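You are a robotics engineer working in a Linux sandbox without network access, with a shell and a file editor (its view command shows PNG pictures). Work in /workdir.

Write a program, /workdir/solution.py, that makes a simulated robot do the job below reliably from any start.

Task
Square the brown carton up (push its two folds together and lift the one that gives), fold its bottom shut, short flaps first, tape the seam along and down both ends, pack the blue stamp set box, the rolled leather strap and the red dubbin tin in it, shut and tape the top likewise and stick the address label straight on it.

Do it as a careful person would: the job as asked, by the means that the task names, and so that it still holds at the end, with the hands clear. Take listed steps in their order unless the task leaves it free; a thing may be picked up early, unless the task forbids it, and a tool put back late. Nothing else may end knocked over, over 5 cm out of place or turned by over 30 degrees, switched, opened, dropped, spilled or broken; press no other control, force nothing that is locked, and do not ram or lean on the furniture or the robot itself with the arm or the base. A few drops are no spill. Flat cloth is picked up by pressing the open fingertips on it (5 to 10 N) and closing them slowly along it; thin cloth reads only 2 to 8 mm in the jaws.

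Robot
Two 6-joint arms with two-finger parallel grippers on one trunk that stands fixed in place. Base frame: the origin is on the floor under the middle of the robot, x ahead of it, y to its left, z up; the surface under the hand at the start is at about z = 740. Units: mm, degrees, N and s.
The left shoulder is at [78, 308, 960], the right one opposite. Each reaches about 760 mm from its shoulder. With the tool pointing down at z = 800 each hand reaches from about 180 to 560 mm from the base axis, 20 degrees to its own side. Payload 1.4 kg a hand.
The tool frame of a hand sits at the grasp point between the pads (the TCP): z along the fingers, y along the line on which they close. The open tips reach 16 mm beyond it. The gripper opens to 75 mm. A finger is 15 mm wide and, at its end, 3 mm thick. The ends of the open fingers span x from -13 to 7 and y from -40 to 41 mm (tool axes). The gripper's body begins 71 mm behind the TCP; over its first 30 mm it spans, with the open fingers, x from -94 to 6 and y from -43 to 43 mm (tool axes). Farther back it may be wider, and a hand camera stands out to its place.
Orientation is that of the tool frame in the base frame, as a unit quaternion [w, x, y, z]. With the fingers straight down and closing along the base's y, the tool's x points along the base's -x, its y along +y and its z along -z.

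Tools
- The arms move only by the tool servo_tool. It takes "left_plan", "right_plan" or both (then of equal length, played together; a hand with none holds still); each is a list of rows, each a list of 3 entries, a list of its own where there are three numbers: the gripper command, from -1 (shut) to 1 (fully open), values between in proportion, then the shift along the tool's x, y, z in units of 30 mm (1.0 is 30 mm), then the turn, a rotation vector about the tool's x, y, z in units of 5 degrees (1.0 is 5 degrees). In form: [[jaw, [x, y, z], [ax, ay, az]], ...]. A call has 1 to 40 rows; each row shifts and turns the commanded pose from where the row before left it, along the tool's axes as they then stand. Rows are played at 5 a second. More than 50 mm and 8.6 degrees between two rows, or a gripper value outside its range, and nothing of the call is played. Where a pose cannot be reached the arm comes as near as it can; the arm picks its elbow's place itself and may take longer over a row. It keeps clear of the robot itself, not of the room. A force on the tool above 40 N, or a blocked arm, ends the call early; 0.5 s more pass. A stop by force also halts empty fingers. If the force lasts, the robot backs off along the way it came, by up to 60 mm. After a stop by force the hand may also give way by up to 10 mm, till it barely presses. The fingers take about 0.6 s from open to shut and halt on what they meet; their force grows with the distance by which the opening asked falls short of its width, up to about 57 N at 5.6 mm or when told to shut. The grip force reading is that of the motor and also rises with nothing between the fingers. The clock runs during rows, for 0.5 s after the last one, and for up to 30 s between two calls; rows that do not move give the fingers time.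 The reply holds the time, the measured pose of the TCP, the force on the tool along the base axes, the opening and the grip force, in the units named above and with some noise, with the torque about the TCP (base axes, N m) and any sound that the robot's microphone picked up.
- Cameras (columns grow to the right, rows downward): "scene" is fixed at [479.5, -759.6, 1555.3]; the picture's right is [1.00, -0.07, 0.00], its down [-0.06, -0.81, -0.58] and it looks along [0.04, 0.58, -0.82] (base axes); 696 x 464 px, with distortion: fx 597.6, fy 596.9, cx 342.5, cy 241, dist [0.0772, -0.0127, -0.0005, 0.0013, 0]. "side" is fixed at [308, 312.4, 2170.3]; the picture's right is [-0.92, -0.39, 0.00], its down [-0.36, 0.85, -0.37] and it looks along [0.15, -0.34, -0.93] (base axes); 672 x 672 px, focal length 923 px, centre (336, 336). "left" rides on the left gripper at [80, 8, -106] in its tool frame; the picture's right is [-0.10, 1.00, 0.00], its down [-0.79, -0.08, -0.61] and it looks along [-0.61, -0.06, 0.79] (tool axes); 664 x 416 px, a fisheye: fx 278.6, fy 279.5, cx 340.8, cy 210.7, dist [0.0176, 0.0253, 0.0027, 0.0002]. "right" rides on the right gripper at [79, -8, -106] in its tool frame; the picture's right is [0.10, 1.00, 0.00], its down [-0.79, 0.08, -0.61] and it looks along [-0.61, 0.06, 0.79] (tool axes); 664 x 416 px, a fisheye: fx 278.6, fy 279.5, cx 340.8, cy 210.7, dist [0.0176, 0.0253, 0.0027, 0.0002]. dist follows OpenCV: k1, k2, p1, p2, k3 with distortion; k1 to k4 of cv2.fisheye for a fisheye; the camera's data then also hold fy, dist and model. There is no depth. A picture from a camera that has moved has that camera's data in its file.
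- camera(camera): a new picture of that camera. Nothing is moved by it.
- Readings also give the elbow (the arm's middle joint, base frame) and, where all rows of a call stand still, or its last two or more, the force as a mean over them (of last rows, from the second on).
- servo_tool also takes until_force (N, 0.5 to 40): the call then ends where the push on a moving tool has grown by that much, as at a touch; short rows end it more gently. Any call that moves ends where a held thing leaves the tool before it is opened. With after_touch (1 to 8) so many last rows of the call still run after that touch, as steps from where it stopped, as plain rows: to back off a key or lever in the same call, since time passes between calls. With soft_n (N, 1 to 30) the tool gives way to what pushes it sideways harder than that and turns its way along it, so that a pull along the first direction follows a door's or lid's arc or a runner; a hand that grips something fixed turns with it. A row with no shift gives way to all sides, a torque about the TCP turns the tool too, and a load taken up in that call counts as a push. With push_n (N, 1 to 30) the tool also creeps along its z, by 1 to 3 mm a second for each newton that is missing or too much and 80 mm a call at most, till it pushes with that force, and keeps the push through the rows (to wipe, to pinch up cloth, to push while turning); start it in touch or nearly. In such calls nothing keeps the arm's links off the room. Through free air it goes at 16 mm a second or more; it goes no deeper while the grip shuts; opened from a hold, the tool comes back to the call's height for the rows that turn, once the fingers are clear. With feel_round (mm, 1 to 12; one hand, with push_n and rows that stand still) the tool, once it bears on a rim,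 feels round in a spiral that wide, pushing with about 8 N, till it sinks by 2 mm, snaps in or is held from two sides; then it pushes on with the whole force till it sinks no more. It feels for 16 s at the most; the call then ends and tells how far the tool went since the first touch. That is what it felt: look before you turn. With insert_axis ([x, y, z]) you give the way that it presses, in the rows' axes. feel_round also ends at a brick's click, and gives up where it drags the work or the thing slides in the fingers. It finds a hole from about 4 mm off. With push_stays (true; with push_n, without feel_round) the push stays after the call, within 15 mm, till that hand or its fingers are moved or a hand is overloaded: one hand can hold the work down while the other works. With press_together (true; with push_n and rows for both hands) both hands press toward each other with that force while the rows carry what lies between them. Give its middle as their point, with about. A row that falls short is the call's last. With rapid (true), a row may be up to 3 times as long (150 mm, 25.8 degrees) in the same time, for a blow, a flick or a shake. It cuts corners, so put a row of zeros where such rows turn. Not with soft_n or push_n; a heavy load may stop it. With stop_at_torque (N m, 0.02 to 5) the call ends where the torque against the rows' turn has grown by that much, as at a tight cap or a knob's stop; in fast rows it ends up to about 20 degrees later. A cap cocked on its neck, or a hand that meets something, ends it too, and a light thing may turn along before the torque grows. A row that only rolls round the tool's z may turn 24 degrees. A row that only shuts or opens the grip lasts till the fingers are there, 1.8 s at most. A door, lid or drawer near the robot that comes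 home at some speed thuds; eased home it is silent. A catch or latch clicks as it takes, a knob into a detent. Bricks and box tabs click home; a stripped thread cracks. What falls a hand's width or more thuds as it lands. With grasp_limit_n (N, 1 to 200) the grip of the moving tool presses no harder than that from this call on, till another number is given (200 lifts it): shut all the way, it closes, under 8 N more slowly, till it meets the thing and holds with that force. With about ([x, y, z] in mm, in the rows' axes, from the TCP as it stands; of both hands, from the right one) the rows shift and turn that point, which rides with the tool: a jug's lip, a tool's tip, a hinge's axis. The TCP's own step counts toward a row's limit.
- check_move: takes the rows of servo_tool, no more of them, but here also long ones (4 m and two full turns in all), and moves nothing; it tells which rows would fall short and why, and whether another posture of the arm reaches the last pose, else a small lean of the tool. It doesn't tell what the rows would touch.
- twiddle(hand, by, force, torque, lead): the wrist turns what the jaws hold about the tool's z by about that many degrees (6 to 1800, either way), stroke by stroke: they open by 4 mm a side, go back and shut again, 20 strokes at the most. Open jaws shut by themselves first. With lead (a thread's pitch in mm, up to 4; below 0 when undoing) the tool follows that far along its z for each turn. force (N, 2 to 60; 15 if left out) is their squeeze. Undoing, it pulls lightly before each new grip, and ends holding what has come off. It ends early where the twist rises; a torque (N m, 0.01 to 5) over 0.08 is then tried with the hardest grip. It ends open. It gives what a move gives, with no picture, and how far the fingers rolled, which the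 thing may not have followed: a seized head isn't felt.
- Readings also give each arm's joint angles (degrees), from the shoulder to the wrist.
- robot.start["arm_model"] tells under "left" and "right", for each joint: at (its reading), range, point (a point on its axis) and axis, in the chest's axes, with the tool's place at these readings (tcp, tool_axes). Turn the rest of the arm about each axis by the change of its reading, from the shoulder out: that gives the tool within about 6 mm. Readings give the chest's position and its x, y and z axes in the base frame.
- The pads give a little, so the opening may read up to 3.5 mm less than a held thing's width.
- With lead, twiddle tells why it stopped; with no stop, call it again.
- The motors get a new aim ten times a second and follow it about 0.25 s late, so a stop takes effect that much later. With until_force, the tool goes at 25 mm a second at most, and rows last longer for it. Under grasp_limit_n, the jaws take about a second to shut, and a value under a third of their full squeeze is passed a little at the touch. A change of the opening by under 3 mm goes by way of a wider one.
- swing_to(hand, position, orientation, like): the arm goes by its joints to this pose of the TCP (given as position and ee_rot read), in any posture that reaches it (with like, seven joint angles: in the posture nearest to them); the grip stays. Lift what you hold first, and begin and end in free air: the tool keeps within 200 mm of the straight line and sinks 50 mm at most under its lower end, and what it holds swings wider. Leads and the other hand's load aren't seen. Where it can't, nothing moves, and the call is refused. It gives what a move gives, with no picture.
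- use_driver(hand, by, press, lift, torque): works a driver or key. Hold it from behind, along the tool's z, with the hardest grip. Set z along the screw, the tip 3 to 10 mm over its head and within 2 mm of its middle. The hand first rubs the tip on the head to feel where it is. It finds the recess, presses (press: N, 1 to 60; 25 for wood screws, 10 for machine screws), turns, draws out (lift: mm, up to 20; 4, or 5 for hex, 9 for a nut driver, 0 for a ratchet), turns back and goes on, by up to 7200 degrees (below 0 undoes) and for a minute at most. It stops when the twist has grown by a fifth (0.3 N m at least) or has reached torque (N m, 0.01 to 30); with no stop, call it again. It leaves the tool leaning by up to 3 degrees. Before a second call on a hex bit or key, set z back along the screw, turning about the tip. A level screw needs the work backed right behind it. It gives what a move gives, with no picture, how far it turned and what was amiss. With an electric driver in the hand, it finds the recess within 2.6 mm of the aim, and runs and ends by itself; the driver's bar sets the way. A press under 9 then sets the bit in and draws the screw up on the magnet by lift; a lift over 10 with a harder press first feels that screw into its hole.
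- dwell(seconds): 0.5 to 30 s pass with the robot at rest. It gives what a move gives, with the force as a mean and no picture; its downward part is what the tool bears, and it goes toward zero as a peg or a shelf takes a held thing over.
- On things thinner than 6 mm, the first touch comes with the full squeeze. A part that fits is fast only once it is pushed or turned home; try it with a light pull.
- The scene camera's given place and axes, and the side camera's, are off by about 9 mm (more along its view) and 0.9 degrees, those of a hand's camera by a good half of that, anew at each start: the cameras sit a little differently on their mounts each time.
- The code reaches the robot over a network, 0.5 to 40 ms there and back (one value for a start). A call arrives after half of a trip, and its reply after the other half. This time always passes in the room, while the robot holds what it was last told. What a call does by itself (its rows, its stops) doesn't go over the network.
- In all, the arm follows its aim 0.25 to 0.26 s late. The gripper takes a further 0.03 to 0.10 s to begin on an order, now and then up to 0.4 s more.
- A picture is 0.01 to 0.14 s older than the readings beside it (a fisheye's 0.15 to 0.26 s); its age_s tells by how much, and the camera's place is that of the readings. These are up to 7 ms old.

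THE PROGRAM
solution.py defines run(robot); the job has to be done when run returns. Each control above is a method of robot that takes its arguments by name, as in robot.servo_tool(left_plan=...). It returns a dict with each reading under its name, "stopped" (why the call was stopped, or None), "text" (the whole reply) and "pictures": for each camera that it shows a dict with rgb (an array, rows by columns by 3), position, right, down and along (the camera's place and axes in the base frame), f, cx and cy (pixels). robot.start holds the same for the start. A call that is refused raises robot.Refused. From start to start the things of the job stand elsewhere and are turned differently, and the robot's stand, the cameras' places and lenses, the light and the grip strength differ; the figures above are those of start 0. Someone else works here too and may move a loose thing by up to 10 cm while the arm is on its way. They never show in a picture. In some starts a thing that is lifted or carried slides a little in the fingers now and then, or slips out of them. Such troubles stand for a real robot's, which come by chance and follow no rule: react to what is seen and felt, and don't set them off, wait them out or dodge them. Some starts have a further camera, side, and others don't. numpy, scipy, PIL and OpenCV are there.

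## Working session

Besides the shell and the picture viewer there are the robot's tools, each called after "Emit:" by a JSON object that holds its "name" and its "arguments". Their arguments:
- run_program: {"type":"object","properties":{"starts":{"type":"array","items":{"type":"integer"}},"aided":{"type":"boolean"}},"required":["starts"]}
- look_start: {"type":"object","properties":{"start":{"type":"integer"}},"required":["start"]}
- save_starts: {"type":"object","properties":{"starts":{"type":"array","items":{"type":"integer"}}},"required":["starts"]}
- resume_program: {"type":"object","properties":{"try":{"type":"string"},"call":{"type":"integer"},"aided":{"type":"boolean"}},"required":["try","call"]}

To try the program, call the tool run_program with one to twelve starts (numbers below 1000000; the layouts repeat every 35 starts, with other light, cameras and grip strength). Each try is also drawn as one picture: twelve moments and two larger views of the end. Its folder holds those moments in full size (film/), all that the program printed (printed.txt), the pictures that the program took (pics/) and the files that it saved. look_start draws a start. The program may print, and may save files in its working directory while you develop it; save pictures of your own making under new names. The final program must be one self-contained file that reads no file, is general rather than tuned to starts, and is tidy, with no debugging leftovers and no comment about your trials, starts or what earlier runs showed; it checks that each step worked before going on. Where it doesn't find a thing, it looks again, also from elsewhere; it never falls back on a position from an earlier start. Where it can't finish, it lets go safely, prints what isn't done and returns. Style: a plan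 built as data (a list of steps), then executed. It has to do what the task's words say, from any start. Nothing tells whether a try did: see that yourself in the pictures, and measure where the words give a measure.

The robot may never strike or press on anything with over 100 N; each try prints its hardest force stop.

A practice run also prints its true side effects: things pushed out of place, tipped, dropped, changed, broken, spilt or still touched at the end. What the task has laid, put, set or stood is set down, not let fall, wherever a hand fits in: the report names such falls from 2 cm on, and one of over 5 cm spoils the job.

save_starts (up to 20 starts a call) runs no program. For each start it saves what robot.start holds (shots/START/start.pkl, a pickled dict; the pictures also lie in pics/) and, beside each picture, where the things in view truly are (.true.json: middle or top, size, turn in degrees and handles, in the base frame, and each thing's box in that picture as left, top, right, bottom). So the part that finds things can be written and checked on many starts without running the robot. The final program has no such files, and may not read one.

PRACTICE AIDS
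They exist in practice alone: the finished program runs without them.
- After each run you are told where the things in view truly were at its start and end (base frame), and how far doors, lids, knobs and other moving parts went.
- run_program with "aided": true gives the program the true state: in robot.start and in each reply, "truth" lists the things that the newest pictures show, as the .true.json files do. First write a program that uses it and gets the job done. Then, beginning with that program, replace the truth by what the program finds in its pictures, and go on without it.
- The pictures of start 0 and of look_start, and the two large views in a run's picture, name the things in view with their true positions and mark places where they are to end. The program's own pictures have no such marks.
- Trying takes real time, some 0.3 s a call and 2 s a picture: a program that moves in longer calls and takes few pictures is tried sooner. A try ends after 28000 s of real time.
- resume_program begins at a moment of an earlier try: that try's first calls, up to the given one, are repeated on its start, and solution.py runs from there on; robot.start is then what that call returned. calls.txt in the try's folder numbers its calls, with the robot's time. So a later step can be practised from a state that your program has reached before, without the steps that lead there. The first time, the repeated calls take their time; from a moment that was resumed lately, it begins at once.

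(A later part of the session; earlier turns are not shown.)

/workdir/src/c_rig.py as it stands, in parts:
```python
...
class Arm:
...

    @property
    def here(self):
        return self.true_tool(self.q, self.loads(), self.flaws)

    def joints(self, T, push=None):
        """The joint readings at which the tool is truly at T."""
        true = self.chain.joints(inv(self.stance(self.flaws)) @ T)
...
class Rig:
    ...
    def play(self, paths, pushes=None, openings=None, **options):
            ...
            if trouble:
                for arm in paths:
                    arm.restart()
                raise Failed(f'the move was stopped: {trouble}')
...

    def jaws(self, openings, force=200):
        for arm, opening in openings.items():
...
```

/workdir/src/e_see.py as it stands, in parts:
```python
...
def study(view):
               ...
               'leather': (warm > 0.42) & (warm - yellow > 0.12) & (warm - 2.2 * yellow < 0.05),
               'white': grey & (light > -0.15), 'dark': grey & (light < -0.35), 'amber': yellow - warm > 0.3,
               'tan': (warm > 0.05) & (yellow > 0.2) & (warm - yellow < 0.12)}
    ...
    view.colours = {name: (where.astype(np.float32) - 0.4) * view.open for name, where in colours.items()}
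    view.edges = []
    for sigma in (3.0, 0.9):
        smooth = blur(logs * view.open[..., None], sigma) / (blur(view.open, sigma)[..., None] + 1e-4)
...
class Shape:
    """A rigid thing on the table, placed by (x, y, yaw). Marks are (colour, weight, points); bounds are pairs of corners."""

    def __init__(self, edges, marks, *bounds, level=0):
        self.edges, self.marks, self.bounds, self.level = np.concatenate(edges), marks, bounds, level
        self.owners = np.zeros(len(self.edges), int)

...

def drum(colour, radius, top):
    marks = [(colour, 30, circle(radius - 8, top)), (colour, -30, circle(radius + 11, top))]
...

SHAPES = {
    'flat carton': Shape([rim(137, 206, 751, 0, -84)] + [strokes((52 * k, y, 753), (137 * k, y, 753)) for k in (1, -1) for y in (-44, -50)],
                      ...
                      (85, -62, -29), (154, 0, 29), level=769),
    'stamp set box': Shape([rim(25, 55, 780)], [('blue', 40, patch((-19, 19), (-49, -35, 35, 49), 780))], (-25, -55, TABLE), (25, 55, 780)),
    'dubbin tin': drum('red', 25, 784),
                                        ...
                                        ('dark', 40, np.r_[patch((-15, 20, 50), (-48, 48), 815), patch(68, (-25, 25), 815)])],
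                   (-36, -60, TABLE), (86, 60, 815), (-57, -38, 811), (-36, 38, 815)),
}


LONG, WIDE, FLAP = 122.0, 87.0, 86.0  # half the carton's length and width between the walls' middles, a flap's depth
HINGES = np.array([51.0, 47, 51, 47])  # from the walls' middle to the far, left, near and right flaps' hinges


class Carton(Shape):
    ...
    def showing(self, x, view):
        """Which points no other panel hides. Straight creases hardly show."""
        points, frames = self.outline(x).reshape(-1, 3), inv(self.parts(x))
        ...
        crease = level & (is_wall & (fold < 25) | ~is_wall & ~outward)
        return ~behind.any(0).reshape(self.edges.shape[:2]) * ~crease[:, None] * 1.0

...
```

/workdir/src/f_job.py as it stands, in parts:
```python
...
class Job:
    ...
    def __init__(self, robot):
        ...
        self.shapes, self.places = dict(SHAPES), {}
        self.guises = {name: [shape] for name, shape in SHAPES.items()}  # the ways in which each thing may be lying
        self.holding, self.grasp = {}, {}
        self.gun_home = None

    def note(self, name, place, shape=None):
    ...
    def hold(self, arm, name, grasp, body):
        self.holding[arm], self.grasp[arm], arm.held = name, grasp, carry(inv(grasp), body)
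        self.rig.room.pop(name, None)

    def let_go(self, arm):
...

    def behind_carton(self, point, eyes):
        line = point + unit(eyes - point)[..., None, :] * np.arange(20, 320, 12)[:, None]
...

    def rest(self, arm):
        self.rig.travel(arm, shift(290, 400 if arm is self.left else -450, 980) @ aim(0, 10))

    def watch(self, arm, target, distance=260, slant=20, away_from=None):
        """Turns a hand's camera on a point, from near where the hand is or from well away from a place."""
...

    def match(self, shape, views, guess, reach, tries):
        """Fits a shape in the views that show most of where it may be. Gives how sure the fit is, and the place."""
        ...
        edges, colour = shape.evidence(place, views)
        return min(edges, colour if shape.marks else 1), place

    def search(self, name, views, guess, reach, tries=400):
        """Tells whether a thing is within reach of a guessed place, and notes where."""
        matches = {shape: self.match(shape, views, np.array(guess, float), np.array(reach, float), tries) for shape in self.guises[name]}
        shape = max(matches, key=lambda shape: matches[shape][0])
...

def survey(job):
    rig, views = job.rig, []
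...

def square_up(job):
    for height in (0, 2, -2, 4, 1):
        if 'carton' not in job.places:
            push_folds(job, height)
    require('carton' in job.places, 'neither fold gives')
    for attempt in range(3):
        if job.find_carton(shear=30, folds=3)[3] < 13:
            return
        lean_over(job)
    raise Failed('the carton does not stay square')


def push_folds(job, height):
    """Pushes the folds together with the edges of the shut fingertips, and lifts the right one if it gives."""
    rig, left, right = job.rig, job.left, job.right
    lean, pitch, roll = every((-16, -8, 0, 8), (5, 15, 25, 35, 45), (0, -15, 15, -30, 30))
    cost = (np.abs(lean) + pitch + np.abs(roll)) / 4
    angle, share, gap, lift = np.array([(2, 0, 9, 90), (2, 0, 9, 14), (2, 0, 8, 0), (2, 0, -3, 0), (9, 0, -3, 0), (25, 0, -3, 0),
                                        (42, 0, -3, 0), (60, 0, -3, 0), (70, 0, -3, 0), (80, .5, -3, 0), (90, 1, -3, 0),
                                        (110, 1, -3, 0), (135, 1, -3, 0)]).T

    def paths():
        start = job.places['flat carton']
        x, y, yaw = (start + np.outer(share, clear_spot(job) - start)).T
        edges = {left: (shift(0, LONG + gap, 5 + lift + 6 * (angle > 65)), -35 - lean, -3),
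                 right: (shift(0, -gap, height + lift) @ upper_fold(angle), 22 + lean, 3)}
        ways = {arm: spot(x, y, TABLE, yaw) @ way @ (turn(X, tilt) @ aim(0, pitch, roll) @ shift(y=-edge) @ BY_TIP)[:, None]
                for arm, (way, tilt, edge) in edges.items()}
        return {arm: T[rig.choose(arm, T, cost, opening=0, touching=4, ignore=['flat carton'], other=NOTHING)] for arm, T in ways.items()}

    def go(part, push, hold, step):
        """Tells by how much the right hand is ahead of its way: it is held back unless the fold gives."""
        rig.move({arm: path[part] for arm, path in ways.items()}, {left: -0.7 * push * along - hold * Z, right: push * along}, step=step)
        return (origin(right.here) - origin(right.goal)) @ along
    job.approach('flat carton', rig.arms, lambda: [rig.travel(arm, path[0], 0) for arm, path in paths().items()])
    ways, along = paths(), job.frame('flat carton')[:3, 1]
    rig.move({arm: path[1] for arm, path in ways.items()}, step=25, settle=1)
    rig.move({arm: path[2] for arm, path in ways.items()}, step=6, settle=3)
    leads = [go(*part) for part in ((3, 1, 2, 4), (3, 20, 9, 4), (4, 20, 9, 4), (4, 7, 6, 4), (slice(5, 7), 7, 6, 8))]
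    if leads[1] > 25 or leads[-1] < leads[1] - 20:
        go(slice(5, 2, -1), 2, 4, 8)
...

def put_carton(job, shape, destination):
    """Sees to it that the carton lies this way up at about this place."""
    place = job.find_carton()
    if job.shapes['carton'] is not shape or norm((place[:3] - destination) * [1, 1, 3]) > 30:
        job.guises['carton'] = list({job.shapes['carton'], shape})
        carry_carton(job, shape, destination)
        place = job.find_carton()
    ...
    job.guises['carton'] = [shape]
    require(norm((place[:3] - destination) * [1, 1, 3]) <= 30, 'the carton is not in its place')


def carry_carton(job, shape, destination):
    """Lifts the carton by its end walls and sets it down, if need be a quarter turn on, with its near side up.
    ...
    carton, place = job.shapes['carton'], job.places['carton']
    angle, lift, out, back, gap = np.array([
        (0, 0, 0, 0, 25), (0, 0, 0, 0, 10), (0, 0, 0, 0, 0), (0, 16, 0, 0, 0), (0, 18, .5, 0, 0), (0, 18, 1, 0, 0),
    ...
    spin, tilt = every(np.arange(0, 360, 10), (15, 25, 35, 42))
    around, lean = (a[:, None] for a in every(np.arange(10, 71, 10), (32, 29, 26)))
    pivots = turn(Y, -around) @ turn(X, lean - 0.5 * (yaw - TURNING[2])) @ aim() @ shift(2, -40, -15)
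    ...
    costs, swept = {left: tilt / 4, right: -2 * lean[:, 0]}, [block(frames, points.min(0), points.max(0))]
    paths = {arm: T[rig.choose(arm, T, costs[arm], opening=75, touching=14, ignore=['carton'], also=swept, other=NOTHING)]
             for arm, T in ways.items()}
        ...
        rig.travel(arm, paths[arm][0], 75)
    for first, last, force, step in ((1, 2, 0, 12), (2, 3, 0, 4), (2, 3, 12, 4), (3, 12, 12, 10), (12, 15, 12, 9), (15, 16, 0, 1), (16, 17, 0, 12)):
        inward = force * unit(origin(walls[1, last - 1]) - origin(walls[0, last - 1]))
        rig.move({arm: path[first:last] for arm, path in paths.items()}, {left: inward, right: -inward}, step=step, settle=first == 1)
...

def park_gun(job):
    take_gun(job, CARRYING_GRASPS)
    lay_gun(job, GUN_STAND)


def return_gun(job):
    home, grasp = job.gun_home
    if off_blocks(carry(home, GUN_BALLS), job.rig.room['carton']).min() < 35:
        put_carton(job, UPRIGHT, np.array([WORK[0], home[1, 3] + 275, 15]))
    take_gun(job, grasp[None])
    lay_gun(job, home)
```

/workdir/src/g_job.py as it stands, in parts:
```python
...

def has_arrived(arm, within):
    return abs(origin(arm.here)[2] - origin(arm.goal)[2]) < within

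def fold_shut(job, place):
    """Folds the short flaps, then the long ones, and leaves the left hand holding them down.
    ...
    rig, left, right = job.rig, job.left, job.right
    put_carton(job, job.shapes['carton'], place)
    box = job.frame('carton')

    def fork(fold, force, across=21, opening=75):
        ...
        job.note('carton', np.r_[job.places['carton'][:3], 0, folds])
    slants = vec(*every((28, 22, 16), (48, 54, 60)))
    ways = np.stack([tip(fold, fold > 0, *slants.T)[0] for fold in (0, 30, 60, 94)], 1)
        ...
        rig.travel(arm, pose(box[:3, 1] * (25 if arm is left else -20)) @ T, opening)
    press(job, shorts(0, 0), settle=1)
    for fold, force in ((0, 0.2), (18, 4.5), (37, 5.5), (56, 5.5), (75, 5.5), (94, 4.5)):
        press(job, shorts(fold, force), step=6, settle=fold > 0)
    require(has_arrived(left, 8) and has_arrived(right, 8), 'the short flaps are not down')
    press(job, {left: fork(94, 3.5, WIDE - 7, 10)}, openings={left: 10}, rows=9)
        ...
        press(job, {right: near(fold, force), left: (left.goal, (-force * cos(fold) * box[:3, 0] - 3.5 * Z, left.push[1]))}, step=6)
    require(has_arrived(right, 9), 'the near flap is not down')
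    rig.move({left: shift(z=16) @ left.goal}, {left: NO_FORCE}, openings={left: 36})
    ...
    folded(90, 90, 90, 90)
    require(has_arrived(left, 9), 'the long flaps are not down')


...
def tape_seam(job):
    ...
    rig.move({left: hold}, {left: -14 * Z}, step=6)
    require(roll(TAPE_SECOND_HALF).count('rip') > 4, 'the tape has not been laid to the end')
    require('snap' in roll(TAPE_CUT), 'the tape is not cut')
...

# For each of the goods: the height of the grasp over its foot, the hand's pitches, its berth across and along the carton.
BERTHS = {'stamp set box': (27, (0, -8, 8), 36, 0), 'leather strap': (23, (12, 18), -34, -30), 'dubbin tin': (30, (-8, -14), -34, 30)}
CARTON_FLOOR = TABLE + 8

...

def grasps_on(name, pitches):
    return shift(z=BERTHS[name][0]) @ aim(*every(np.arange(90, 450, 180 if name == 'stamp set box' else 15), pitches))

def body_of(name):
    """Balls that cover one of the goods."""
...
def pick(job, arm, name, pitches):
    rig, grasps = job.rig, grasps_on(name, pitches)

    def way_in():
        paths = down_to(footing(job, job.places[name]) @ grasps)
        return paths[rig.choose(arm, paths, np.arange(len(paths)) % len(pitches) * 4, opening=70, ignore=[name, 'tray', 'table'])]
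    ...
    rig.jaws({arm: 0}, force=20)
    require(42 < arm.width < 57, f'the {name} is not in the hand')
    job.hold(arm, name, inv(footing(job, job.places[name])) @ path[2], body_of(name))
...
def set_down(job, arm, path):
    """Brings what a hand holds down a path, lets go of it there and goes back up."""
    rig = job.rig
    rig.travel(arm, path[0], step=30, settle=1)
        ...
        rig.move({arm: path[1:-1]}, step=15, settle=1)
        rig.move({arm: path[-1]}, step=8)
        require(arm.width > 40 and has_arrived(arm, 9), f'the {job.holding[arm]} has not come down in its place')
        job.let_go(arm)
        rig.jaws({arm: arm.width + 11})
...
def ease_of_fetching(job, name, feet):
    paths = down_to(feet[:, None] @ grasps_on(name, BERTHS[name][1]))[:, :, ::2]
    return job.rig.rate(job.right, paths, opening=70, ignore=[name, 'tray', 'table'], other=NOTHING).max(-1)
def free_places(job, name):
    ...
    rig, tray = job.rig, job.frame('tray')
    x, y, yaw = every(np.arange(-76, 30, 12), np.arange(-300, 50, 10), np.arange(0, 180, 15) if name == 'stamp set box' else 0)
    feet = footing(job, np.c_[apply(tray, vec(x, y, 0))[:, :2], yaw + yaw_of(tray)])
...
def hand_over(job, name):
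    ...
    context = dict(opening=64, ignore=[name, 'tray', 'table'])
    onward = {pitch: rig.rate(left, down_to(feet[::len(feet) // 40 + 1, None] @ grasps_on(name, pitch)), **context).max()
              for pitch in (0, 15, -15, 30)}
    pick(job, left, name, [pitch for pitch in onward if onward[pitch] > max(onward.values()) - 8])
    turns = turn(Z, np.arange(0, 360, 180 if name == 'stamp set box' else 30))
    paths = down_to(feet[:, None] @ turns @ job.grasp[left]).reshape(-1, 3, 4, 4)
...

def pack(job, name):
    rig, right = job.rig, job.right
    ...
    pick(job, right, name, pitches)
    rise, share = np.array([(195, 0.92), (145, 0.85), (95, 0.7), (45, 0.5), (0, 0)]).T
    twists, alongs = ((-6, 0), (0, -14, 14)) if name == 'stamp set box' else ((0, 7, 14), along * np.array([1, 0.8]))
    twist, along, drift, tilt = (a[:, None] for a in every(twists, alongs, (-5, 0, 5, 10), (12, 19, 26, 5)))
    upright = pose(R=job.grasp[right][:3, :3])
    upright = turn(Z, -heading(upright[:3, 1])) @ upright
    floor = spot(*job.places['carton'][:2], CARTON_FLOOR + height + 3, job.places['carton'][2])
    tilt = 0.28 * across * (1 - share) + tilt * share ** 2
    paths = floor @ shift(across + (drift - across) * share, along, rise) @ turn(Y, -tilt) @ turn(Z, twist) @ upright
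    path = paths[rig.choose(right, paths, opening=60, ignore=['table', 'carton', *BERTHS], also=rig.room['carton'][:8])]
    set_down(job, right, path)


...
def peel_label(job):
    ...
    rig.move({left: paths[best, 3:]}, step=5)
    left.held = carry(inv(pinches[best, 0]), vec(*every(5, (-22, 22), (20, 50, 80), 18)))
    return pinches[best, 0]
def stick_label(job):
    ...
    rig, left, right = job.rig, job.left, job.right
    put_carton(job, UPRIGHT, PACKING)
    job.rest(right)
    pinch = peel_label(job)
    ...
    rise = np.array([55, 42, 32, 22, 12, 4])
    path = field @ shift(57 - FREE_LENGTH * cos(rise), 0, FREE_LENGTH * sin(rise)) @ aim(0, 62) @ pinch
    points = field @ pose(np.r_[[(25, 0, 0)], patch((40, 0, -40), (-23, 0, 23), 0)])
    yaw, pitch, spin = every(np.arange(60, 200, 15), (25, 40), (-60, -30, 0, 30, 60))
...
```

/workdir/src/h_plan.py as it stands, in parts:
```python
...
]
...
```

```bash
cd /workdir/src
python3 - <<'E'
from ed import F
with F('c_rig') as f:
    f.rep("""                for arm in paths:
                    arm.restart()""","""                for arm in self.arms if reply['stopped'] else paths:
                    arm.restart()""")
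    f.rep("    def jaws(self,", '''    def feel_down(self, arm, T, step):
        """Lowers a hand toward a pose in short steps, until something bears it."""
        way, free = change(arm.goal, T), arm.above
        count = int(np.ceil(-way[2] / step))
        for stop in nudge(arm.goal, np.outer(np.arange(1, count + 1) / count, way)):
            self.move({arm: stop})
            if arm.above - free > 3:
                self.move({arm: shift(z=arm.above - free - 1) @ stop})
                return

    def jaws(self,''')
    f.rep("    def joints(self, T, push=None):", '''    @property
    def above(self):
        """How far the hand is above where it was sent."""
        return self.here[2, 3] - self.goal[2, 3]

    def joints(self, T, push=None):''')
with F('e_see') as f:
    f.cut("def drum(", "SHAPES = {", '''def brick(colour, half_width, height, level):
    marks = [(colour, 40, patch(np.array([-1, 1]) * (half_width - 6), (-49, -35, 35, 49), height))]
    return Shape([rim(half_width, 55, height)], marks, (-half_width, -55, 0), (half_width, 55, height), level=level)


def drum(colour, radius, height, level):
    marks = [(colour, 30, circle(radius - 8, height)), (colour, -30, circle(radius + 11, height))]
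    return Shape([ring(radius, height)], marks, (-radius, -radius, 0), (radius, radius, height), level=level, turns=15)


def wheel(colour, radius, height, level):
    rims = [ring(radius, side * height / 2, radius)[..., ::-1] for side in (1, -1)]
    marks = [(colour, 30, circle(radius - 8, 0, radius)[:, ::-1]), (colour, -30, circle(radius + 22, radius))]
    return Shape(rims, marks, (-height / 2, -radius, 0), (height / 2, radius, 2 * radius), level=level)


TRAY = TABLE + 4
''')
    f.cut("    'stamp set box': Shape(", "    'tray'", '''    'stamp set box': brick('blue', 25, 36, TRAY),
    'dubbin tin': drum('red', 25, 40, TRAY),
    'leather strap': drum('leather', 25.5, 32, TRAY),
''')
    f.rep('''(-36, 38, 815)),
}
''','''(-36, 38, 815)),
}
# Other ways in which a thing may come to lie.
GUISES = {'stamp set box': [brick('blue', 25, 36, TABLE), brick('blue', 18, 50, TABLE + 1)],
          'dubbin tin': [drum('red', 25, 40, TABLE), wheel('red', 25, 40, TABLE + 1)],
          'leather strap': [drum('leather', 25.5, 32, TABLE), wheel('leather', 25.5, 32, TABLE + 1)]}
''')
    f.cut('    """A rigid thing on the table', "        self.owners = np.zeros", '''    """A rigid thing, placed by (x, y, yaw).

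    Marks are (colour, weight, points), bounds are pairs of corners, and it can be grasped every so many degrees of turn.
    """

    def __init__(self, edges, marks, *bounds, level=0, turns=180):
        self.edges, self.marks, self.bounds, self.level, self.turns = np.concatenate(edges), marks, bounds, level, turns
''')
    f.rep('"""Which points no other panel hides. Straight creases hardly show."""','"""Which points no other panel hides. Straight creases and the edges within a shut end hardly show."""')
    f.rep("""        return ~behind.any(0).reshape(self.edges.shape[:2]) * ~crease[:, None] * 1.0""",
"""        within = np.where(upper, min(x[4::2]) > 75, self.shut) & ~is_wall & ((self.owners % 2 == 1) | level & outward)
        return ~behind.any(0).reshape(self.edges.shape[:2]) * ~(crease | within)[:, None] * 1.0""")
with F('f_job') as f:
    f.rep("{name: [shape] for name, shape in SHAPES.items()}  # the ways in which each thing may be lying","{name: [shape] for name, shape in SHAPES.items()}  # the ways in which each thing may be lying")
    f.rep("        self.gun_home = None\n","        self.gun_home = self.brace = None\n")
    f.rep("""        self.rig.room.pop(name, None)
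""","""        self.guises[name] = [SHAPES[name], *GUISES.get(name, ())]
        del self.rig.room[name]
""")
    f.cut("    def behind_carton(", "    def rest(", '''    def behind_carton(self, points, eyes):
        line = points[..., None, :] + unit(eyes - points)[..., None, :] * np.arange(20, 320, 12)[:, None]
        return off_blocks(vec(*np.moveaxis(line, -1, 0), 6), self.rig.room.get('carton', [])).min(-1) < 0

''')
    f.cut("    def watch(", "    def match(", '''    def watch(self, arm, target, distance=260, slant=20, side=0 * Z, away_from=None):
        """Turns a hand's camera on a point: from near where the hand is, from one side, or from well away from a place."""
        yaw, pitch, roll, share = every(np.arange(-120, 121, 15), slant + np.array([0, -12, 12, 24]), (0, -40, 40), (1, 0.85, 1.2))
        eyes = pose(target) @ aim(yaw, pitch, roll) @ shift(z=-distance * share)
        poses = eyes @ SIGHT
        cost = norm(arm.joints(poses) - arm.q) / 12 + np.abs(pitch - slant) / 4 + np.abs(share - 1) * 20
        cost += 30 * self.behind_carton(target, origin(eyes)) + 40 * norm(eyes[:, :3, 2] + side)
        if away_from is not None:
            cost -= np.minimum(norm(origin(poses) - away_from), 200) / 8
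        self.rig.travel(arm, poses[self.rig.choose(arm, poses[:, None], cost, opening=75)], None if arm.held.size else 75)

''')
    f.rep("return min(edges, colour if shape.marks else 1), place","return min(1.5 * edges, colour) if shape.marks else edges, place")
    f.cut("        matches = {shape", "def survey", '''        best = 0.42
        for shape in self.guises[name]:
            sureness, place = self.match(shape, views, np.array(guess, float), np.array(reach, float), tries)
            if sureness > best:
                self.note(name, place, shape)
                best = sureness
            if best > 0.8:
                break
        return best > 0.42

    def zones(self, name):
        """Where to seek a thing, the likeliest place first: a guess, a reach and a number of tries for each."""
        before = self.places.get(name)
        if name == 'carton':
            shear = 80 if self.shapes[name] is OPENED else 12
            return [(before, (25, 25, 10, 12, 6, 6, 6, 6), 400), (before, (120, 120, 35, shear, 3, 3, 3, 3), 3000),
                    (before, (30, 30, 12, 6, 60, 60, 60, 60), 3000)]
        middle, wide = HAUNTS[name]
        near = [(before, np.minimum(wide, (20, 20, 8)), 400), (before, (130, 130, 180 if name in GUISES else 35), 3000)]
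        return near * (before is not None) + [(middle, wide, 3000)]

    def find(self, name, arms, views=None):
        """Looks for a thing where it was, then wherever it may be, then from elsewhere. Tells how far it has moved."""
        before, zones = self.places.get(name), self.zones(name)
        for attempt in range(4):
            views = views or [study(v) for v in self.rig.look(*arms)]
            if any(self.search(name, views, *zone) for zone in zones):
                moved = self.places[name] - (self.places[name] if before is None else before)
                return norm(moved[:3] * [1, 1, 2])
            target = zones[-1 if attempt > 1 else 0][0][:2]
            for arm in arms if attempt < 3 else ():
                self.watch(arm, np.r_[target, TABLE + 40], 360, 30, away_from=origin(arm.goal))
            views = None
        raise Failed(f'the {name} is nowhere to be seen')

    def find_again(self, name):
        """Looks for a thing if it has been lost."""
        if name not in self.rig.room:
            x, y, _ = self.places[name]
            arm = self.left if y > 0 else self.right
            self.watch(arm, vec(x, y, TABLE + 40), 300, 10)
            self.find(name, [arm])

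    def approach(self, name, arms, go):
        """Lets go() bring the hands up to a thing until the thing proves to be still in its place."""
        for _ in range(4):
            go()
            ready = [arm.goal for arm in arms]
            if self.find(name, arms) < 10 and all(arm.goal is T for arm, T in zip(arms, ready)):
                return
        raise Failed(f'the {name} keeps moving')

    def find_carton(self):
        for arm in self.rig.arms:
            self.watch(arm, origin(self.frame('carton')), 380, 45)
        self.find('carton', self.rig.arms)
        return self.places['carton']


''')
    f.cut("def square_up(", "def put_carton", '''def square_up(job):
    for height in (0, 2, -2, 4, 1):
        if 'carton' in job.places and job.find_carton()[3] < 13:
            return
        push_folds(job, 'carton' if 'carton' in job.places else 'flat carton', height)
    raise Failed('the carton does not stay square')


def push_folds(job, name, height):
    """Pushes the folds together with the fingertips, and lifts the right one if it gives.

    The right jaws are ajar: one fingertip pushes the fold, the other is ready above the upper wall.
    """
    rig, left, right = job.rig, job.left, job.right
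    lean, pitch, roll = every((-16, -8, 0, 8), (5, 15, 25, 35, 45), (0, -15, 15, -30, 30))
    axes = {left: turn(X, -35 - lean) @ aim(0, pitch, roll), right: turn(X, 24 + lean) @ aim(0, pitch, roll)}
    ajar = 12 / np.maximum(axes[right][:, 2, 1], 0.2)
    cost = (np.abs(lean) + pitch + np.abs(roll)) / 4
    angle, share, gap, lift = np.array([(2, 0, 9, 90), (2, 0, 9, 14), (2, 0, 8, 0), (2, 0, -3, 0), (9, 0, -3, 0), (25, 0, -3, 0),
                                        (42, 0, -3, 0), (60, 0, -3, 0), (70, 0, -3, 0), (80, .5, -3, 0), (90, 1, -3, 0),
                                        *((angle, 1, -3, 0) for angle in (105, 120, 135))]).T
    ways, openings = {}, {left: 0}

    def lay_out():
        start, shear = np.split(np.r_[job.places[name], 90][:4], [3])
        x, y, yaw = (start + np.outer(share, clear_spot(job) - start)).T
        tips = {left: (shift(0, LONG + gap, 5 + lift + 4 * (angle > 65)), 3, cost, 0),
                right: (shift(0, -gap, height + lift) @ upper_fold(np.maximum(angle, 90 - shear)), ajar / 2, cost + ajar / 3, 36)}
        for arm, (way, edge, costs, opening) in tips.items():
            paths = spot(x, y, TABLE, yaw) @ way @ (axes[arm] @ shift(y=edge) @ BY_TIP)[:, None]
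            best = rig.choose(arm, paths, costs, opening=opening, touching=4, ignore=[name], other=NOTHING)
            ways[arm], openings[arm] = paths[best], opening and ajar[best]

    def come():
        lay_out()
        for arm in rig.arms:
            rig.travel(arm, ways[arm][0], openings[arm])

    def go(part, push, hold, step):
        """Tells by how much the right hand is ahead of its way: it is held back unless the fold gives."""
        rig.move({arm: path[part] for arm, path in ways.items()}, {left: -0.7 * push * along - hold * Z, right: push * along}, step=step)
        return (origin(right.here) - origin(right.goal)) @ along
    job.approach(name, rig.arms, come)
    lay_out()
    along = job.frame(name)[:3, 1]
    rig.move({arm: path[1] for arm, path in ways.items()}, step=25, settle=1, openings=openings)
    rig.move({arm: path[2] for arm, path in ways.items()}, step=6, settle=3)
    leads = [go(*part) for part in ((3, 1, 2, 4), (3, 20, 9, 4), (4, 20, 9, 4), (4, 7, 6, 4), (slice(5, 7), 7, 6, 8))]
    if leads[1] > 25 or leads[-1] < leads[1] - 20:
        go(slice(5, 2, -1), 2, 4, 8)
        go(slice(2, None, -1), 0, 0, 15)
        return
    go(7, 4, 4, 8)
    go(slice(8, 11), 3, 0, 10)
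    del rig.room[name]
    job.note('carton', np.r_[clear_spot(job), np.zeros(5)], OPENED)
    job.guises['carton'] = [OPENED]
    lean_over(job, origin(ways[right][10:]))


def lean_over(job, arc):
    """Bearing on the upper fold, bends the end walls well past upright, so that they spring back to square."""
    rig, left, right = job.rig, job.left, job.right
    along = job.frame('carton')[:3, 1]
    rig.feel_down(right, shift(z=-20) @ right.goal, 5)
    rig.move({}, {right: 2.5 * along - 6 * Z})
    rig.move({left: [pose(30 * along + 25 * Z) @ left.goal, pose(170 * along + 100 * Z) @ left.goal]}, {left: 0 * Z}, step=30)
    path = pose(arc - arc[0]) @ right.goal
    rig.move({right: path[1:]}, step=10)
    rig.wait(5)
    rig.move({right: path[-2::-1]}, {right: -1 * Z}, step=14)
    rig.move({right: pose(origin(path[0]) + 35 * Z - 25 * along) @ aim(0, 30)}, {right: 0 * Z})


''')
    f.cut("def carry_carton(", "    angle, lift, out", '''def carrying_paths(job, shape, destination):
    """The ways of both hands, and of the middles of the end walls that they squeeze."""
    rig, left, right = job.rig, job.left, job.right
    carton, place = job.shapes['carton'], job.places['carton']
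''')
    f.rep("every(np.arange(10, 71, 10), (32, 29, 26))","every(np.arange(-10, 81, 10), (32, 29, 26))")
    f.cut("    paths = {arm: T[rig.choose(arm, T, costs[arm]", "    for first, last, force", '''    context = dict(opening=75, touching=14, ignore=['carton'], also=swept, other=NOTHING)
    return {arm: T[rig.choose(arm, T, costs[arm], **context)] for arm, T in ways.items()}, origin(walls)


def carry_carton(job, shape, destination):
    """Lifts the carton by its end walls and sets it down, if need be a quarter turn on, with its near side up.

    The left hand's two fingertips turn it; one of the right hand's is the pivot.
    """
    rig, left, right = job.rig, job.left, job.right

    def come():
        for arm, path in carrying_paths(job, shape, destination)[0].items():
            rig.travel(arm, path[0], 75)
    job.approach('carton', rig.arms, come)
    job.guises['carton'] = list({job.shapes['carton'], shape})
    come()
    paths, walls = carrying_paths(job, shape, destination)
''')
    f.rep("unit(origin(walls[1, last - 1]) - origin(walls[0, last - 1]))","unit(walls[1, last - 1] - walls[0, last - 1])")
    f.rep("""        job.guises['carton'] = list({job.shapes['carton'], shape})
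        carry_carton""","""        carry_carton""")
E
python3 show.py 47 4 340 left,right last=24 raw >/dev/null 2>&1; cd ..; python3 src/show.py 47 5 270 left raw
```

```text
(no output)
```

View /workdir/v/a.png

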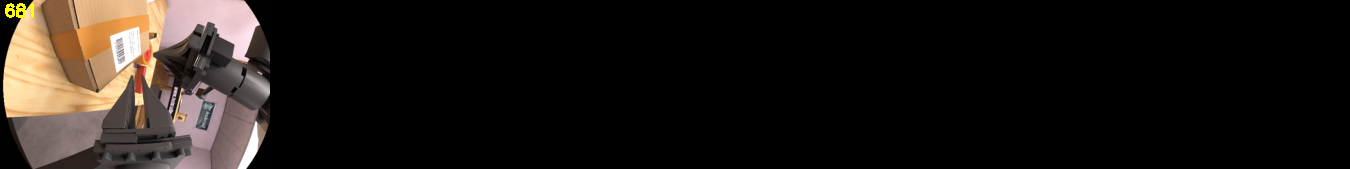

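```bash
cd /workdir; python3 src/show.py 46 4 330 left last=4 raw; python3 - <<'E'
import cv2,glob,numpy as np
a=cv2.imread('/workdir/v/a.png')
import sys; sys.path.insert(0,'/workdir/src')
from lib import *
L,F=logs('48.10'); best=[]
ims=[unpack(L[n]).rgb[...,::-1] for n in L if L[n]['name']=='right' and n<49]
mont(ims[4:8],'/workdir/v/b.png',4,330,[0,1,2,3]); b=cv2.imread('/workdir/v/b.png'); cv2.imwrite('/workdir/v/a.png',np.vstack([a,b]))
E
python3 -c "
import json;t=json.load(open('/workdir/shots/0/pics/000_side.true.json'));t=t if isinstance(t,list) else list(t.values())[0]
for x in t:
    if 'label' in x['name'] or 'inside' in x['name']: print(x)"
```

```text
Traceback (most recent call last):
  File "<string>", line 3, in <module>
    for x in t:
             ^
TypeError: 'float' object is not iterable
```

View /workdir/v/a.png

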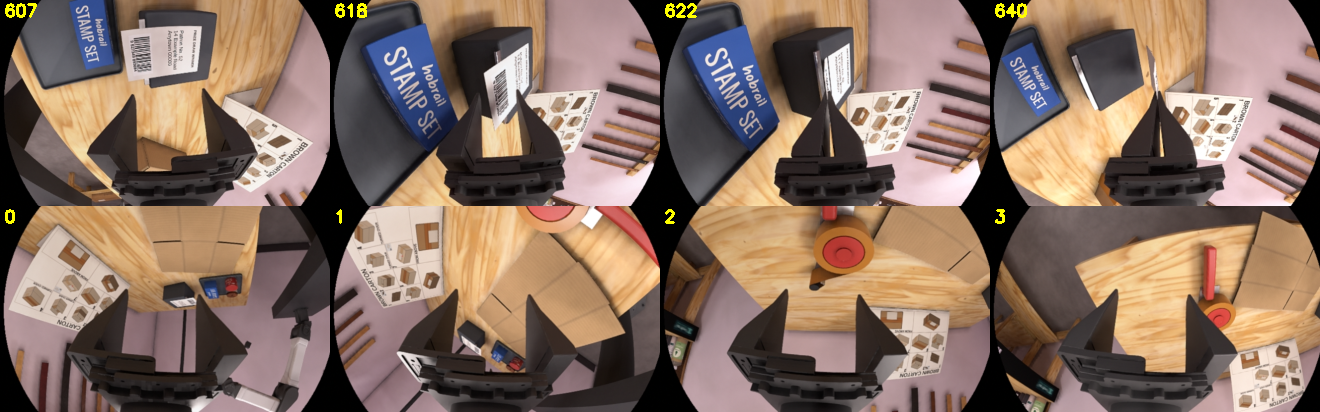

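```bash
cd /workdir/src && python3 - <<'E'
from ed import F
with F('c_rig') as f:
    f.rep("if arm.above - free > 3:","if arm.above - free > 4.5:")
with F('e_see') as f:
    f.rep("""'dark': grey & (light < -0.35), 'amber': yellow - warm > 0.3,""","""'dark': grey & (light < -0.35),""")
    f.rep("    view.edges = []\n","    view.yellow, view.edges = yellow, []\n")
    f.rep("# Other ways in","STUCK_LABEL = Shape([rim(57, 38, 0)], [('white', 40, patch((-50, -15, 15, 50), (-33, 33), 0))], level=TABLE + 107)\n# Other ways in")
with F('f_job') as f:
    f.rep("shift(z=-20) @ right.goal, 5)","shift(z=-20) @ right.goal, 4)")
    f.cut("def park_gun(", "def return_gun", '''def park_gun(job):
    job.find_again('tape gun')
    if norm(change(job.frame('tape gun'), GUN_STAND) * [1, 1, 1, 2, 2, 2]) > 25:
        take_gun(job, CARRYING_GRASPS)
        lay_gun(job, GUN_STAND)


''')
    f.rep("""    take_gun(job, grasp[None])
    lay_gun(job, home)
""","""    park_gun(job)
    take_gun(job, grasp[None])
    lay_gun(job, home)
    require(job.find('tape gun', [job.right]) < 35, 'the tape gun is not back in its place')
""")
with F('g_job') as f:
    f.cut("def has_arrived", "def fold_shut", "")
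    f.rep("has_arrived(left, 8) and has_arrived(right, 8)","max(left.above, right.above) < 8")
    f.rep("has_arrived(right, 9)","right.above < 9")
    f.rep("    require(has_arrived(left, 9), 'the long flaps are not down')\n","    require(left.above < 9, 'the long flaps are not down')\n    job.brace = left.goal, left.push\n")
    f.cut("    slants = vec(", "    press(job, shorts(0, 0), settle=1)", '''
    def come():
        nonlocal box, slant
        box, slants = job.frame('carton'), vec(*every((28, 22, 16, 10), (48, 54, 60, 66)))
        ways = np.stack([tip(fold, force, *slants.T)[0] for fold, force in ((-18, 0), (0, 0), (30, 1), (60, 1), (94, 1))], 1)
        context = dict(ignore=['carton'], also=rig.room['carton'][4:7:2], opening=0, other=NOTHING)
        slant = slants[rig.choose(right, ways, norm(slants - slants[0]) / 3, **context)]
        for (arm, (T, _)), opening in zip(shorts(-18, 0).items(), (75, 0)):
            rig.travel(arm, T, opening)
    job.approach('carton', rig.arms, come)
''')
    f.rep("""    put_carton(job, job.shapes['carton'], place)
    box = job.frame('carton')
""","""    put_carton(job, job.shapes['carton'], place)
    box = slant = None
""")
    f.rep("""    job.watch(right, origin(job.frame('carton')), 330, 45)
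    job.find('carton', [right], reach=(20, 20, 8, 0, 0, 0, 0, 0))
""","""    press(job, {left: job.brace}, step=6)
    park_gun(job)
    job.watch(right, origin(job.frame('carton')), 330, 45)
    job.find('carton', [right])
""")
    f.cut("    box = job.frame('carton')\n    hold = box", "    require(roll(TAPE_SECOND_HALF)", '''    hold = job.frame('carton') @ shift(66, 78, TOP + 3) @ aim(-112, 61, -42) @ BY_TIP
    job.brace = hold, -14 * Z
    rig.move({left: [shift(z=30) @ left.goal, shift(z=30) @ hold]}, {left: NO_FORCE}, openings={left: 0})
    press(job, {left: job.brace}, step=6)
''')
    f.rep('''    lay_gun(job, GUN_STAND)

''','''    lay_gun(job, GUN_STAND)
    require(not bare_spots(job).any(), 'the tape does not cover the seam and both ends')


def bare_spots(job):
    """For spots along the seam and down both ends: whether they are seen, and no yellower than the card beside them."""
    box, spots = job.frame('carton'), vec(0, [-LONG - 2, -95, -30, 30, 95, LONG + 2], TOP - np.array([32, 0, 0, 0, 0, 32]))
    for arm, side in zip(job.rig.arms, (1, -1)):
        job.watch(arm, apply(box, (0, side * 70, TOP)), 300, 50, side * box[:3, 1])
    views = [study(v) for v in job.rig.look(*job.rig.arms)]
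    job.find('carton', job.rig.arms, views)
    box, seen, taped = job.frame('carton'), False, False
    points = np.stack([apply(box, spots + across * X) for across in (-55, -10, 10, 55)])
    for view in views:
        facing = (unit(apply(inv(box), origin(view.T)) - spots) * [-Y, Z, Z, Z, Z, Y]).sum(-1) > 0.25
        plain = facing & np.multiply(*view.sample(view.open, points)).all(0)
        yellow = view.sample(view.yellow, points)[0]
        seen, taped = seen | plain, taped | plain & (yellow[1:3].mean(0) > yellow[::3].mean(0) + 0.12)
    return seen & ~taped

''')
    f.cut("# For each of the goods:", "CARTON_FLOOR", '''# For each of the goods: the hand's pitches, and its berth across and along the carton.
BERTHS = {'stamp set box': ((0, -8, 8), 36, (0, -14, 14)), 'leather strap': ((16, 22), -34, (-40, -36, -32)),
          'dubbin tin': ((-12, -18), -34, (40, 36, 32))}
''')
    f.cut("def grasps_on(", "def body_of", '''def grasps_on(shape, pitches):
    return shift(z=shape.bounds[1][2] - 9) @ aim(*every(np.arange(90, 450, shape.turns), pitches))


''')
    f.rep("rig, grasps = job.rig, grasps_on(name, pitches)","rig = job.rig")
    f.rep("footing(job, job.places[name]) @ grasps)","footing(job, job.places[name]) @ grasps_on(job.shapes[name], pitches))")
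    f.rep("42 < arm.width < 57","abs(arm.width - 2 * job.shapes[name].bounds[1][0]) < 8")
    f.rep("""        rig.move({arm: path[-1]}, step=8)
        require(arm.width > 40 and has_arrived(arm, 9), f'the {job.holding[arm]} has not come down in its place')
""","""        rig.feel_down(arm, path[-1], 7.5)
        require(arm.width > 20, f'the {job.holding[arm]} has slipped out')
""")
    f.rep("grasps_on(name, BERTHS[name][1])","grasps_on(job.shapes[name], BERTHS[name][0])")
    f.rep("grasps_on(name, pitch)","grasps_on(job.shapes[name], pitch)")
    f.rep("np.arange(0, 180, 15) if name == 'stamp set box' else 0)","np.arange(0, job.shapes[name].turns, 15))")
    f.rep("np.arange(0, 360, 180 if name == 'stamp set box' else 30)","np.arange(0, 360, max(job.shapes[name].turns, 30))")
    f.cut("def pack(", "    rise, share", '''def is_packed(job, name):
    """Looks down into the carton for the thing's colour."""
    box = job.frame('carton')
    job.watch(job.right, apply(box, (0, 0, -15)), 320, 4)
    view = study(job.rig.look(job.right, fixed=False)[0])
    points = apply(box, patch(np.arange(-80, 81, 5), np.arange(-115, 116, 5), -15))
    shows = np.multiply(*view.sample(view.colours[SHAPES[name].marks[0][0]], points[None]))[0] > 0
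    return (shows & ~job.behind_carton(points, origin(view.T))).sum() > 20


def pack(job, name):
    if name in job.rig.room or not is_packed(job, name):
        job.find_again(name)
        if ease_of_fetching(job, name, footing(job, job.places[name][None]))[0] < 4:
            hand_over(job, name)
        stow(job, name)
        del job.rig.room[name]
        require(is_packed(job, name), f'the {name} is not in the carton')


def stow(job, name):
    rig, right = job.rig, job.right
    pitches, across, alongs = BERTHS[name]
    job.rest(job.left)
    pick(job, right, name, pitches)
''')
    f.cut("    twists, alongs =", "    upright = pose", '''    twists = (-6, 0) if name == 'stamp set box' else (0, 7, 14)
    twist, along, drift, tilt = (a[:, None] for a in every(twists, alongs, (-5, 0, 5, 10), (12, 19, 26, 5)))
''')
    f.rep("CARTON_FLOOR + height + 3","CARTON_FLOOR + job.grasp[right][2, 3] + 1")
    f.rep("""    path = paths[rig.choose(right, paths, opening=60, ignore=['table', 'carton', *BERTHS], also=rig.room['carton'][:8])]
    set_down(job, right, path)
""","""    context = dict(opening=60, ignore=['table', 'carton'], also=rig.room['carton'][:8])
    set_down(job, right, paths[rig.choose(right, paths, np.abs(along[:, 0] - alongs[0]) / 3, **context)])
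""")
    f.rep("""    left.held = carry(inv(pinches""","""    view = study(rig.look(left, fixed=False)[0])
    feeder = apply(job.frame('label'), patch((0, 25, 50), (-25, 0, 25), 815))
    require(np.multiply(*view.sample(view.colours['white'], feeder[None])).mean() < 0.1, 'the label is still on the feeder')
    left.held = carry(inv(pinches""")
    f.rep("    put_carton(job, UPRIGHT, PACKING)\n    job.rest(right)","    put_carton(job, UPRIGHT, PACKING, 65)\n    job.rest(right)")
    f.rep("""    path = field @ shift(57 - FREE_LENGTH * cos(rise), 0, FREE_LENGTH * sin(rise)) @ aim(0, 62) @ pinch
""","""    paths = field @ shift(57 - FREE_LENGTH * cos(rise), 0, FREE_LENGTH * sin(rise)) @ aim(0, np.array([[62], [68], [56]])) @ pinch
    path = paths[rig.choose(left, paths, np.arange(3) * 5, opening=0, touching=20, other=NOTHING)]
""")
    f.t+='''

def check_label(job):
    field = job.frame('carton') @ LABEL_FIELD
    job.rest(job.left)
    job.watch(job.right, origin(field), 280, 30)
    views = [study(v) for v in job.rig.look(job.right)]
    job.find('carton', [job.right], views)
    field = job.frame('carton') @ LABEL_FIELD
    sureness, place = job.match(STUCK_LABEL, views, np.r_[origin(field)[:2], yaw_of(field)], np.array([40, 40, 25]), 400)
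    require(sureness > 0.42, 'the label is not on the top')
    require(abs(place[2] - yaw_of(field)) < 8, 'the label is crooked')
'''
with F('f_job') as f:
    f.rep("def put_carton(job, shape, destination):","def put_carton(job, shape, destination, within=30):")
    f.rep("[1, 1, 3]) > 30:","[1, 1, 3]) > within:"); f.rep("[1, 1, 3]) <= 30,","[1, 1, 3]) <= within,")
with F('h_plan') as f:
    f.rep("""    ('put the tape gun back', return_gun),
    ('take the hands clear', clear_hands),
]""","""    ('see that the label sits straight', check_label),
]
TIDYING = [
    ('put the tape gun back', return_gun),
    ('take the hands clear', clear_hands),
]""")
    f.cut("def recover(", "def succeeds", '''def recover(job, arm):
    """Frees a hand after a mishap: it lays down what it still holds, and what it has lost is noted as lost."""
    job.rig.wait(1)
    name = job.holding.get(arm)
    if name and arm.width < 10:
        job.let_go(arm)
        del job.rig.room[name]
    job.rig.withdraw(arm)
    if arm not in job.holding:
        arm.held = NOTHING
    elif name == 'tape gun':
        lay_gun(job, GUN_STAND)
    else:
        set_down(job, arm, down_to(footing(job, job.places[name]) @ job.grasp[arm]))


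''')
    f.rep("""            succeeds(job, f'free the {arm.name} hand', recover, arm)
    return False""","""            any(succeeds(job, f'free the {arm.name} hand', recover, arm) for _ in range(3))
    succeeds(job, 'free the left hand', recover, job.left)
    return False""")
    f.cut("def run(", None, '''def run(robot):
    job, undone = Job(robot), []
    for step in PLAN:
        if undone or not carry_out(job, *step):
            undone.append(step[0])
    for step in TIDYING:
        if not carry_out(job, *step):
            undone.append(step[0])
    print(f"Not done: {'; '.join(undone)}." if undone else 'The carton is packed, taped and labelled.')
''')
with F('f_job') as f:
    f.rep("    home, grasp = job.gun_home\n","    if not job.gun_home:\n        return\n    home, grasp = job.gun_home\n")
with F('z_dev') as f:
    f.rep("list(enumerate(PLAN))","list(enumerate(PLAN + TIDYING))")
    f.rep("if r.get('heard'): print","if set(str(r.get('heard') or '').replace(',', ' ').split()) - {'rip'}: print")
    f.rep("dict(guises={}, holding={}, gun_home=None)","dict(guises={}, holding={}, gun_home=None, brace=(job.left.goal, job.left.push))")
    f.cut("            job.guises.update(Job(", "            if 'carton' in job.shapes", "            job.guises.update({n: [s, *GUISES.get(n, ())] for n, s in SHAPES.items()})\n")
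    f.rep("        if len(FITS) == n0: print('  see', name, 'hidden'); return ok\n        f = max(FITS[n0:], key=lambda f: f[3][0])","        if len(FITS) == n0: print('  see', name, 'hidden'); return ok\n        f = max(FITS[n0:], key=lambda f: min(1.5 * f[3][0], f[3][1]) if f[0].marks else f[3][0])")
    f.rep("    Rig.look, Job.search,","""    def spy(name, fmt):
        old = globals()[name]
        def new(*a):
            got = {}
            def prof(fr, ev, arg):
                if ev == 'return' and fr.f_code is old.__code__: got.update(fr.f_locals)
            def trace(fr, ev, arg): return (lambda *x: prof(*x)) if fr.f_code is old.__code__ else None
            sys.settrace(trace)
            try: return old(*a)
            finally:
                sys.settrace(None)
                try: print('  ' + name, eval(fmt, {**globals(), **got}))
                except Exception as e: pass
        globals()[name] = new
        for L in (PLAN, TIDYING): L[:] = [tuple(new if x is old else x for x in st) for st in L]
    spy('bare_spots', "I(seen), I(taped)"); spy('is_packed', "view.n, int(shows.sum()), int((shows & ~job.behind_carton(points, origin(view.T))).sum())")
    spy('check_label', "round(float(sureness), 2), I(change(np.eye(4), inv(field) @ STUCK_LABEL.frame(place)))")
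    Rig.look, Job.search,""")
with F('dry') as f:
    f.rep("enumerate(PLAN)","enumerate(PLAN+TIDYING)")
E
cat dry_extra.py; sed -i 's/PLAN\[{A\[.from.\].split(.:.)\[1\]}:\]=\[(.exp.,exp)\]/&;TIDYING.clear()/' build.py; grep -n exp build.py
```

```text
S.check_gun=lambda job:None
HARD=HARD+('no place',)
jaws0=Rig.jaws
def jaws2(s,o,force=200): jaws0(s,{a:50 if force==20 else w for a,w in o.items()},force)
Rig.jaws=jaws2
6:if 'exp' in A: t+='\n'+open(f"/workdir/src/x_{A['exp']}.py").read()+f"\nPLAN[{A['from'].split(':')[1]}:]=[('exp',exp)];TIDYING.clear()\n"
```

```bash
cd /workdir && cat >> src/dry_extra.py <<'E'
S.is_packed=lambda job,name:(job.watch(job.right,apply(job.frame('carton'),(0,0,-15)),320,4),True)[1]
def bare(job):
    box=job.frame('carton')
    for arm,side in zip(job.rig.arms,(1,-1)): job.watch(arm,apply(box,(0,side*70,TOP)),300,50,side*box[:3,1])
    return np.zeros(1)
S.bare_spots=bare
class Blank:
    colours={'white':0}
    def sample(s,*a): return np.zeros(1),1
S.study=lambda v:v; Rig.look=lambda s,*a,**k:[Blank()]; Job.match=lambda s,sh,v,g,*a:(1,g)
RND=np.random.default_rng(int(time.time()))
def cal(rig,views):
    for a in rig.arms: a.flaws=USUAL_FLAWS+RND.normal(size=22)*FLAW_SPREAD*0.8; a.goal=a.here
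    return [99]
S.calibrate=cal
note0=Job.note
def note2(s,name,place,shape=None):
    who=[f.name for f in traceback.extract_stack()[-3:]]; place=np.array(place,float)
    if 'carry_carton' in who: place[:3]+=RND.normal(size=3)*(4,3,1.5)
    if 'folded' in who and place[4]==20: place[:3]+=RND.uniform(.3,1.1)*np.array((22,10,8) if s.shapes[name] is UPRIGHT else (14,-5,6))
    note0(s,name,place,shape)
Job.note=note2
E
python3 src/build.py retry=1 && time sh src/dryall.sh 24
```

```text
0 FAIL 3 NameError("name place is not defined") [put_carton:1153, carry_carton:1199]
1 FAIL 3 NameError("name place is not defined") [put_carton:1153, carry_carton:1199]
2 FAIL 3 NameError("name place is not defined") [put_carton:1153, carry_carton:1199] 0:slack(2, r, 1049)
3 FAIL 3 NameError("name place is not defined") [put_carton:1153, carry_carton:1199]
4 FAIL 3 NameError("name place is not defined") [put_carton:1153, carry_carton:1199]
5 FAIL 3 NameError("name place is not defined") [put_carton:1153, carry_carton:1199]
6 FAIL 3 NameError("name place is not defined") [put_carton:1153, carry_carton:1199]
7 FAIL 3 NameError("name place is not defined") [put_carton:1153, carry_carton:1199]
8 FAIL 3 NameError("name place is not defined") [put_carton:1153, carry_carton:1199]
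9 FAIL 3 NameError("name place is not defined") [put_carton:1153, carry_carton:1199]
10 FAIL 3 NameError("name place is not defined") [put_carton:1153, carry_carton:1199]
11 FAIL 3 NameError("name place is not defined") [put_carton:1153, carry_carton:1199]
12 FAIL 3 NameError("name place is not defined") [put_carton:1153, carry_carton:1199]
13 FAIL 3 NameError("name place is not defined") [put_carton:1153, carry_carton:1199]
14 FAIL 3 NameError("name place is not defined") [put_carton:1153, carry_carton:1199]
15 FAIL 3 NameError("name place is not defined") [put_carton:1153, carry_carton:1199]
16 FAIL 3 NameError("name place is not defined") [put_carton:1153, carry_carton:1199]
17 FAIL 3 NameError("name place is not defined") [put_carton:1153, carry_carton:1199]
18 FAIL 3 NameError("name place is not defined") [put_carton:1153, carry_carton:1199]
19 FAIL 3 NameError("name place is not defined") [put_carton:1153, carry_carton:1199]
20 FAIL 3 NameError("name place is not defined") [put_carton:1153, carry_carton:1199]
21 FAIL 3 NameError("name place is not defined") [put_carton:1153, carry_carton:1199]
22 FAIL 3 NameError("name place is not defined") [put_carton:1153, carry_carton:1199]
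23 FAIL 3 NameError("name place is not defined") [put_carton:1153, carry_carton:1199]
0
real	0m39.607s
user	1m14.582s
sys	0m0.229s
```

```bash
cd /workdir/src && python3 - <<'E'
from ed import F
with F('f_job') as f:
    f.rep("""    job.guises['carton'] = list({job.shapes['carton'], shape})
    come()""","""    carton, place = job.shapes['carton'], job.places['carton']
    job.guises['carton'] = list({carton, shape})
    come()""")
E
cd ..; python3 src/build.py retry=1 && python3 src/dry.py 0 | cut -c1-250 && time sh src/dryall.sh 24
```

```text
0 ok 646 s cpu 10 5:arms(6, 'r', 516) 7:room(2, 'r', 1199)
0 ok 635 s cpu 10 7:room(1, r, 1199)
1 ok 708 s cpu 16 15:room(6, r, 516)
2 FAIL 15 Failed(the right hand has no room to work) [return_gun:1284, put_carton:1153, carry_carton:1192, approach:1031, come:1190, carrying_paths:1179, choose:468] 0:sl
5 ok 698 s cpu 17 15:room(6, r, 516)
6 FAIL 15 Failed(the right hand has no room to work) [return_gun:1284, put_carton:1153, carry_carton:1192, approach:1031, come:1190, carrying_paths:1179, choose:468] 5:ar
7 ok 655 s cpu 13 5:arms(6, r, 516)
8 ok 661 s cpu 12 7:room(2, r, 1199)
9 ok 645 s cpu 12 7:room(1, r, 1199)
10 ok 728 s cpu 14 15:room(2, r, 1199)
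11 ok 641 s cpu 10 7:room(2, r, 1199)
12 FAIL 15 Failed(the right hand has no room to work) [return_gun:1284, put_carton:1153, carry_carton:1192, approach:1031, come:1190, carrying_paths:1179, choose:468] 7:r
13 ok 663 s cpu 11 7:room(1, r, 1199)
14 ok 635 s cpu 12 7:room(2, r, 1199)
15 ok 651 s cpu 11 7:room(1, r, 1199)
18 ok 639 s cpu 12 7:room(1, r, 1199)
19 ok 642 s cpu 10 8:slack(2, l, 516)
20 ok 640 s cpu 11 5:arms(4, r, 516)
21 ok 642 s cpu 9 7:room(1, r, 1199)
23 ok 728 s cpu 13 7:room(1, r, 1199) 15:room(6, r, 516)
24 ok 660 s cpu 12 7:room(2, r, 1199)
25 ok 735 s cpu 17 7:room(1, r, 1199) 15:room(2, r, 1199)
26 ok 705 s cpu 14 7:room(2, r, 1199) 15:room(1, r, 1199)
27 FAIL 15 Failed(the right hand has no room to work) [return_gun:1284, put_carton:1153, carry_carton:1192, approach:1031, come:1190, carrying_paths:1179, choose:468]
28 ok 615 s cpu 9 7:room(2, r, 1199)
31
real	3m38.695s
user	6m46.450s
sys	0m2.475s
```

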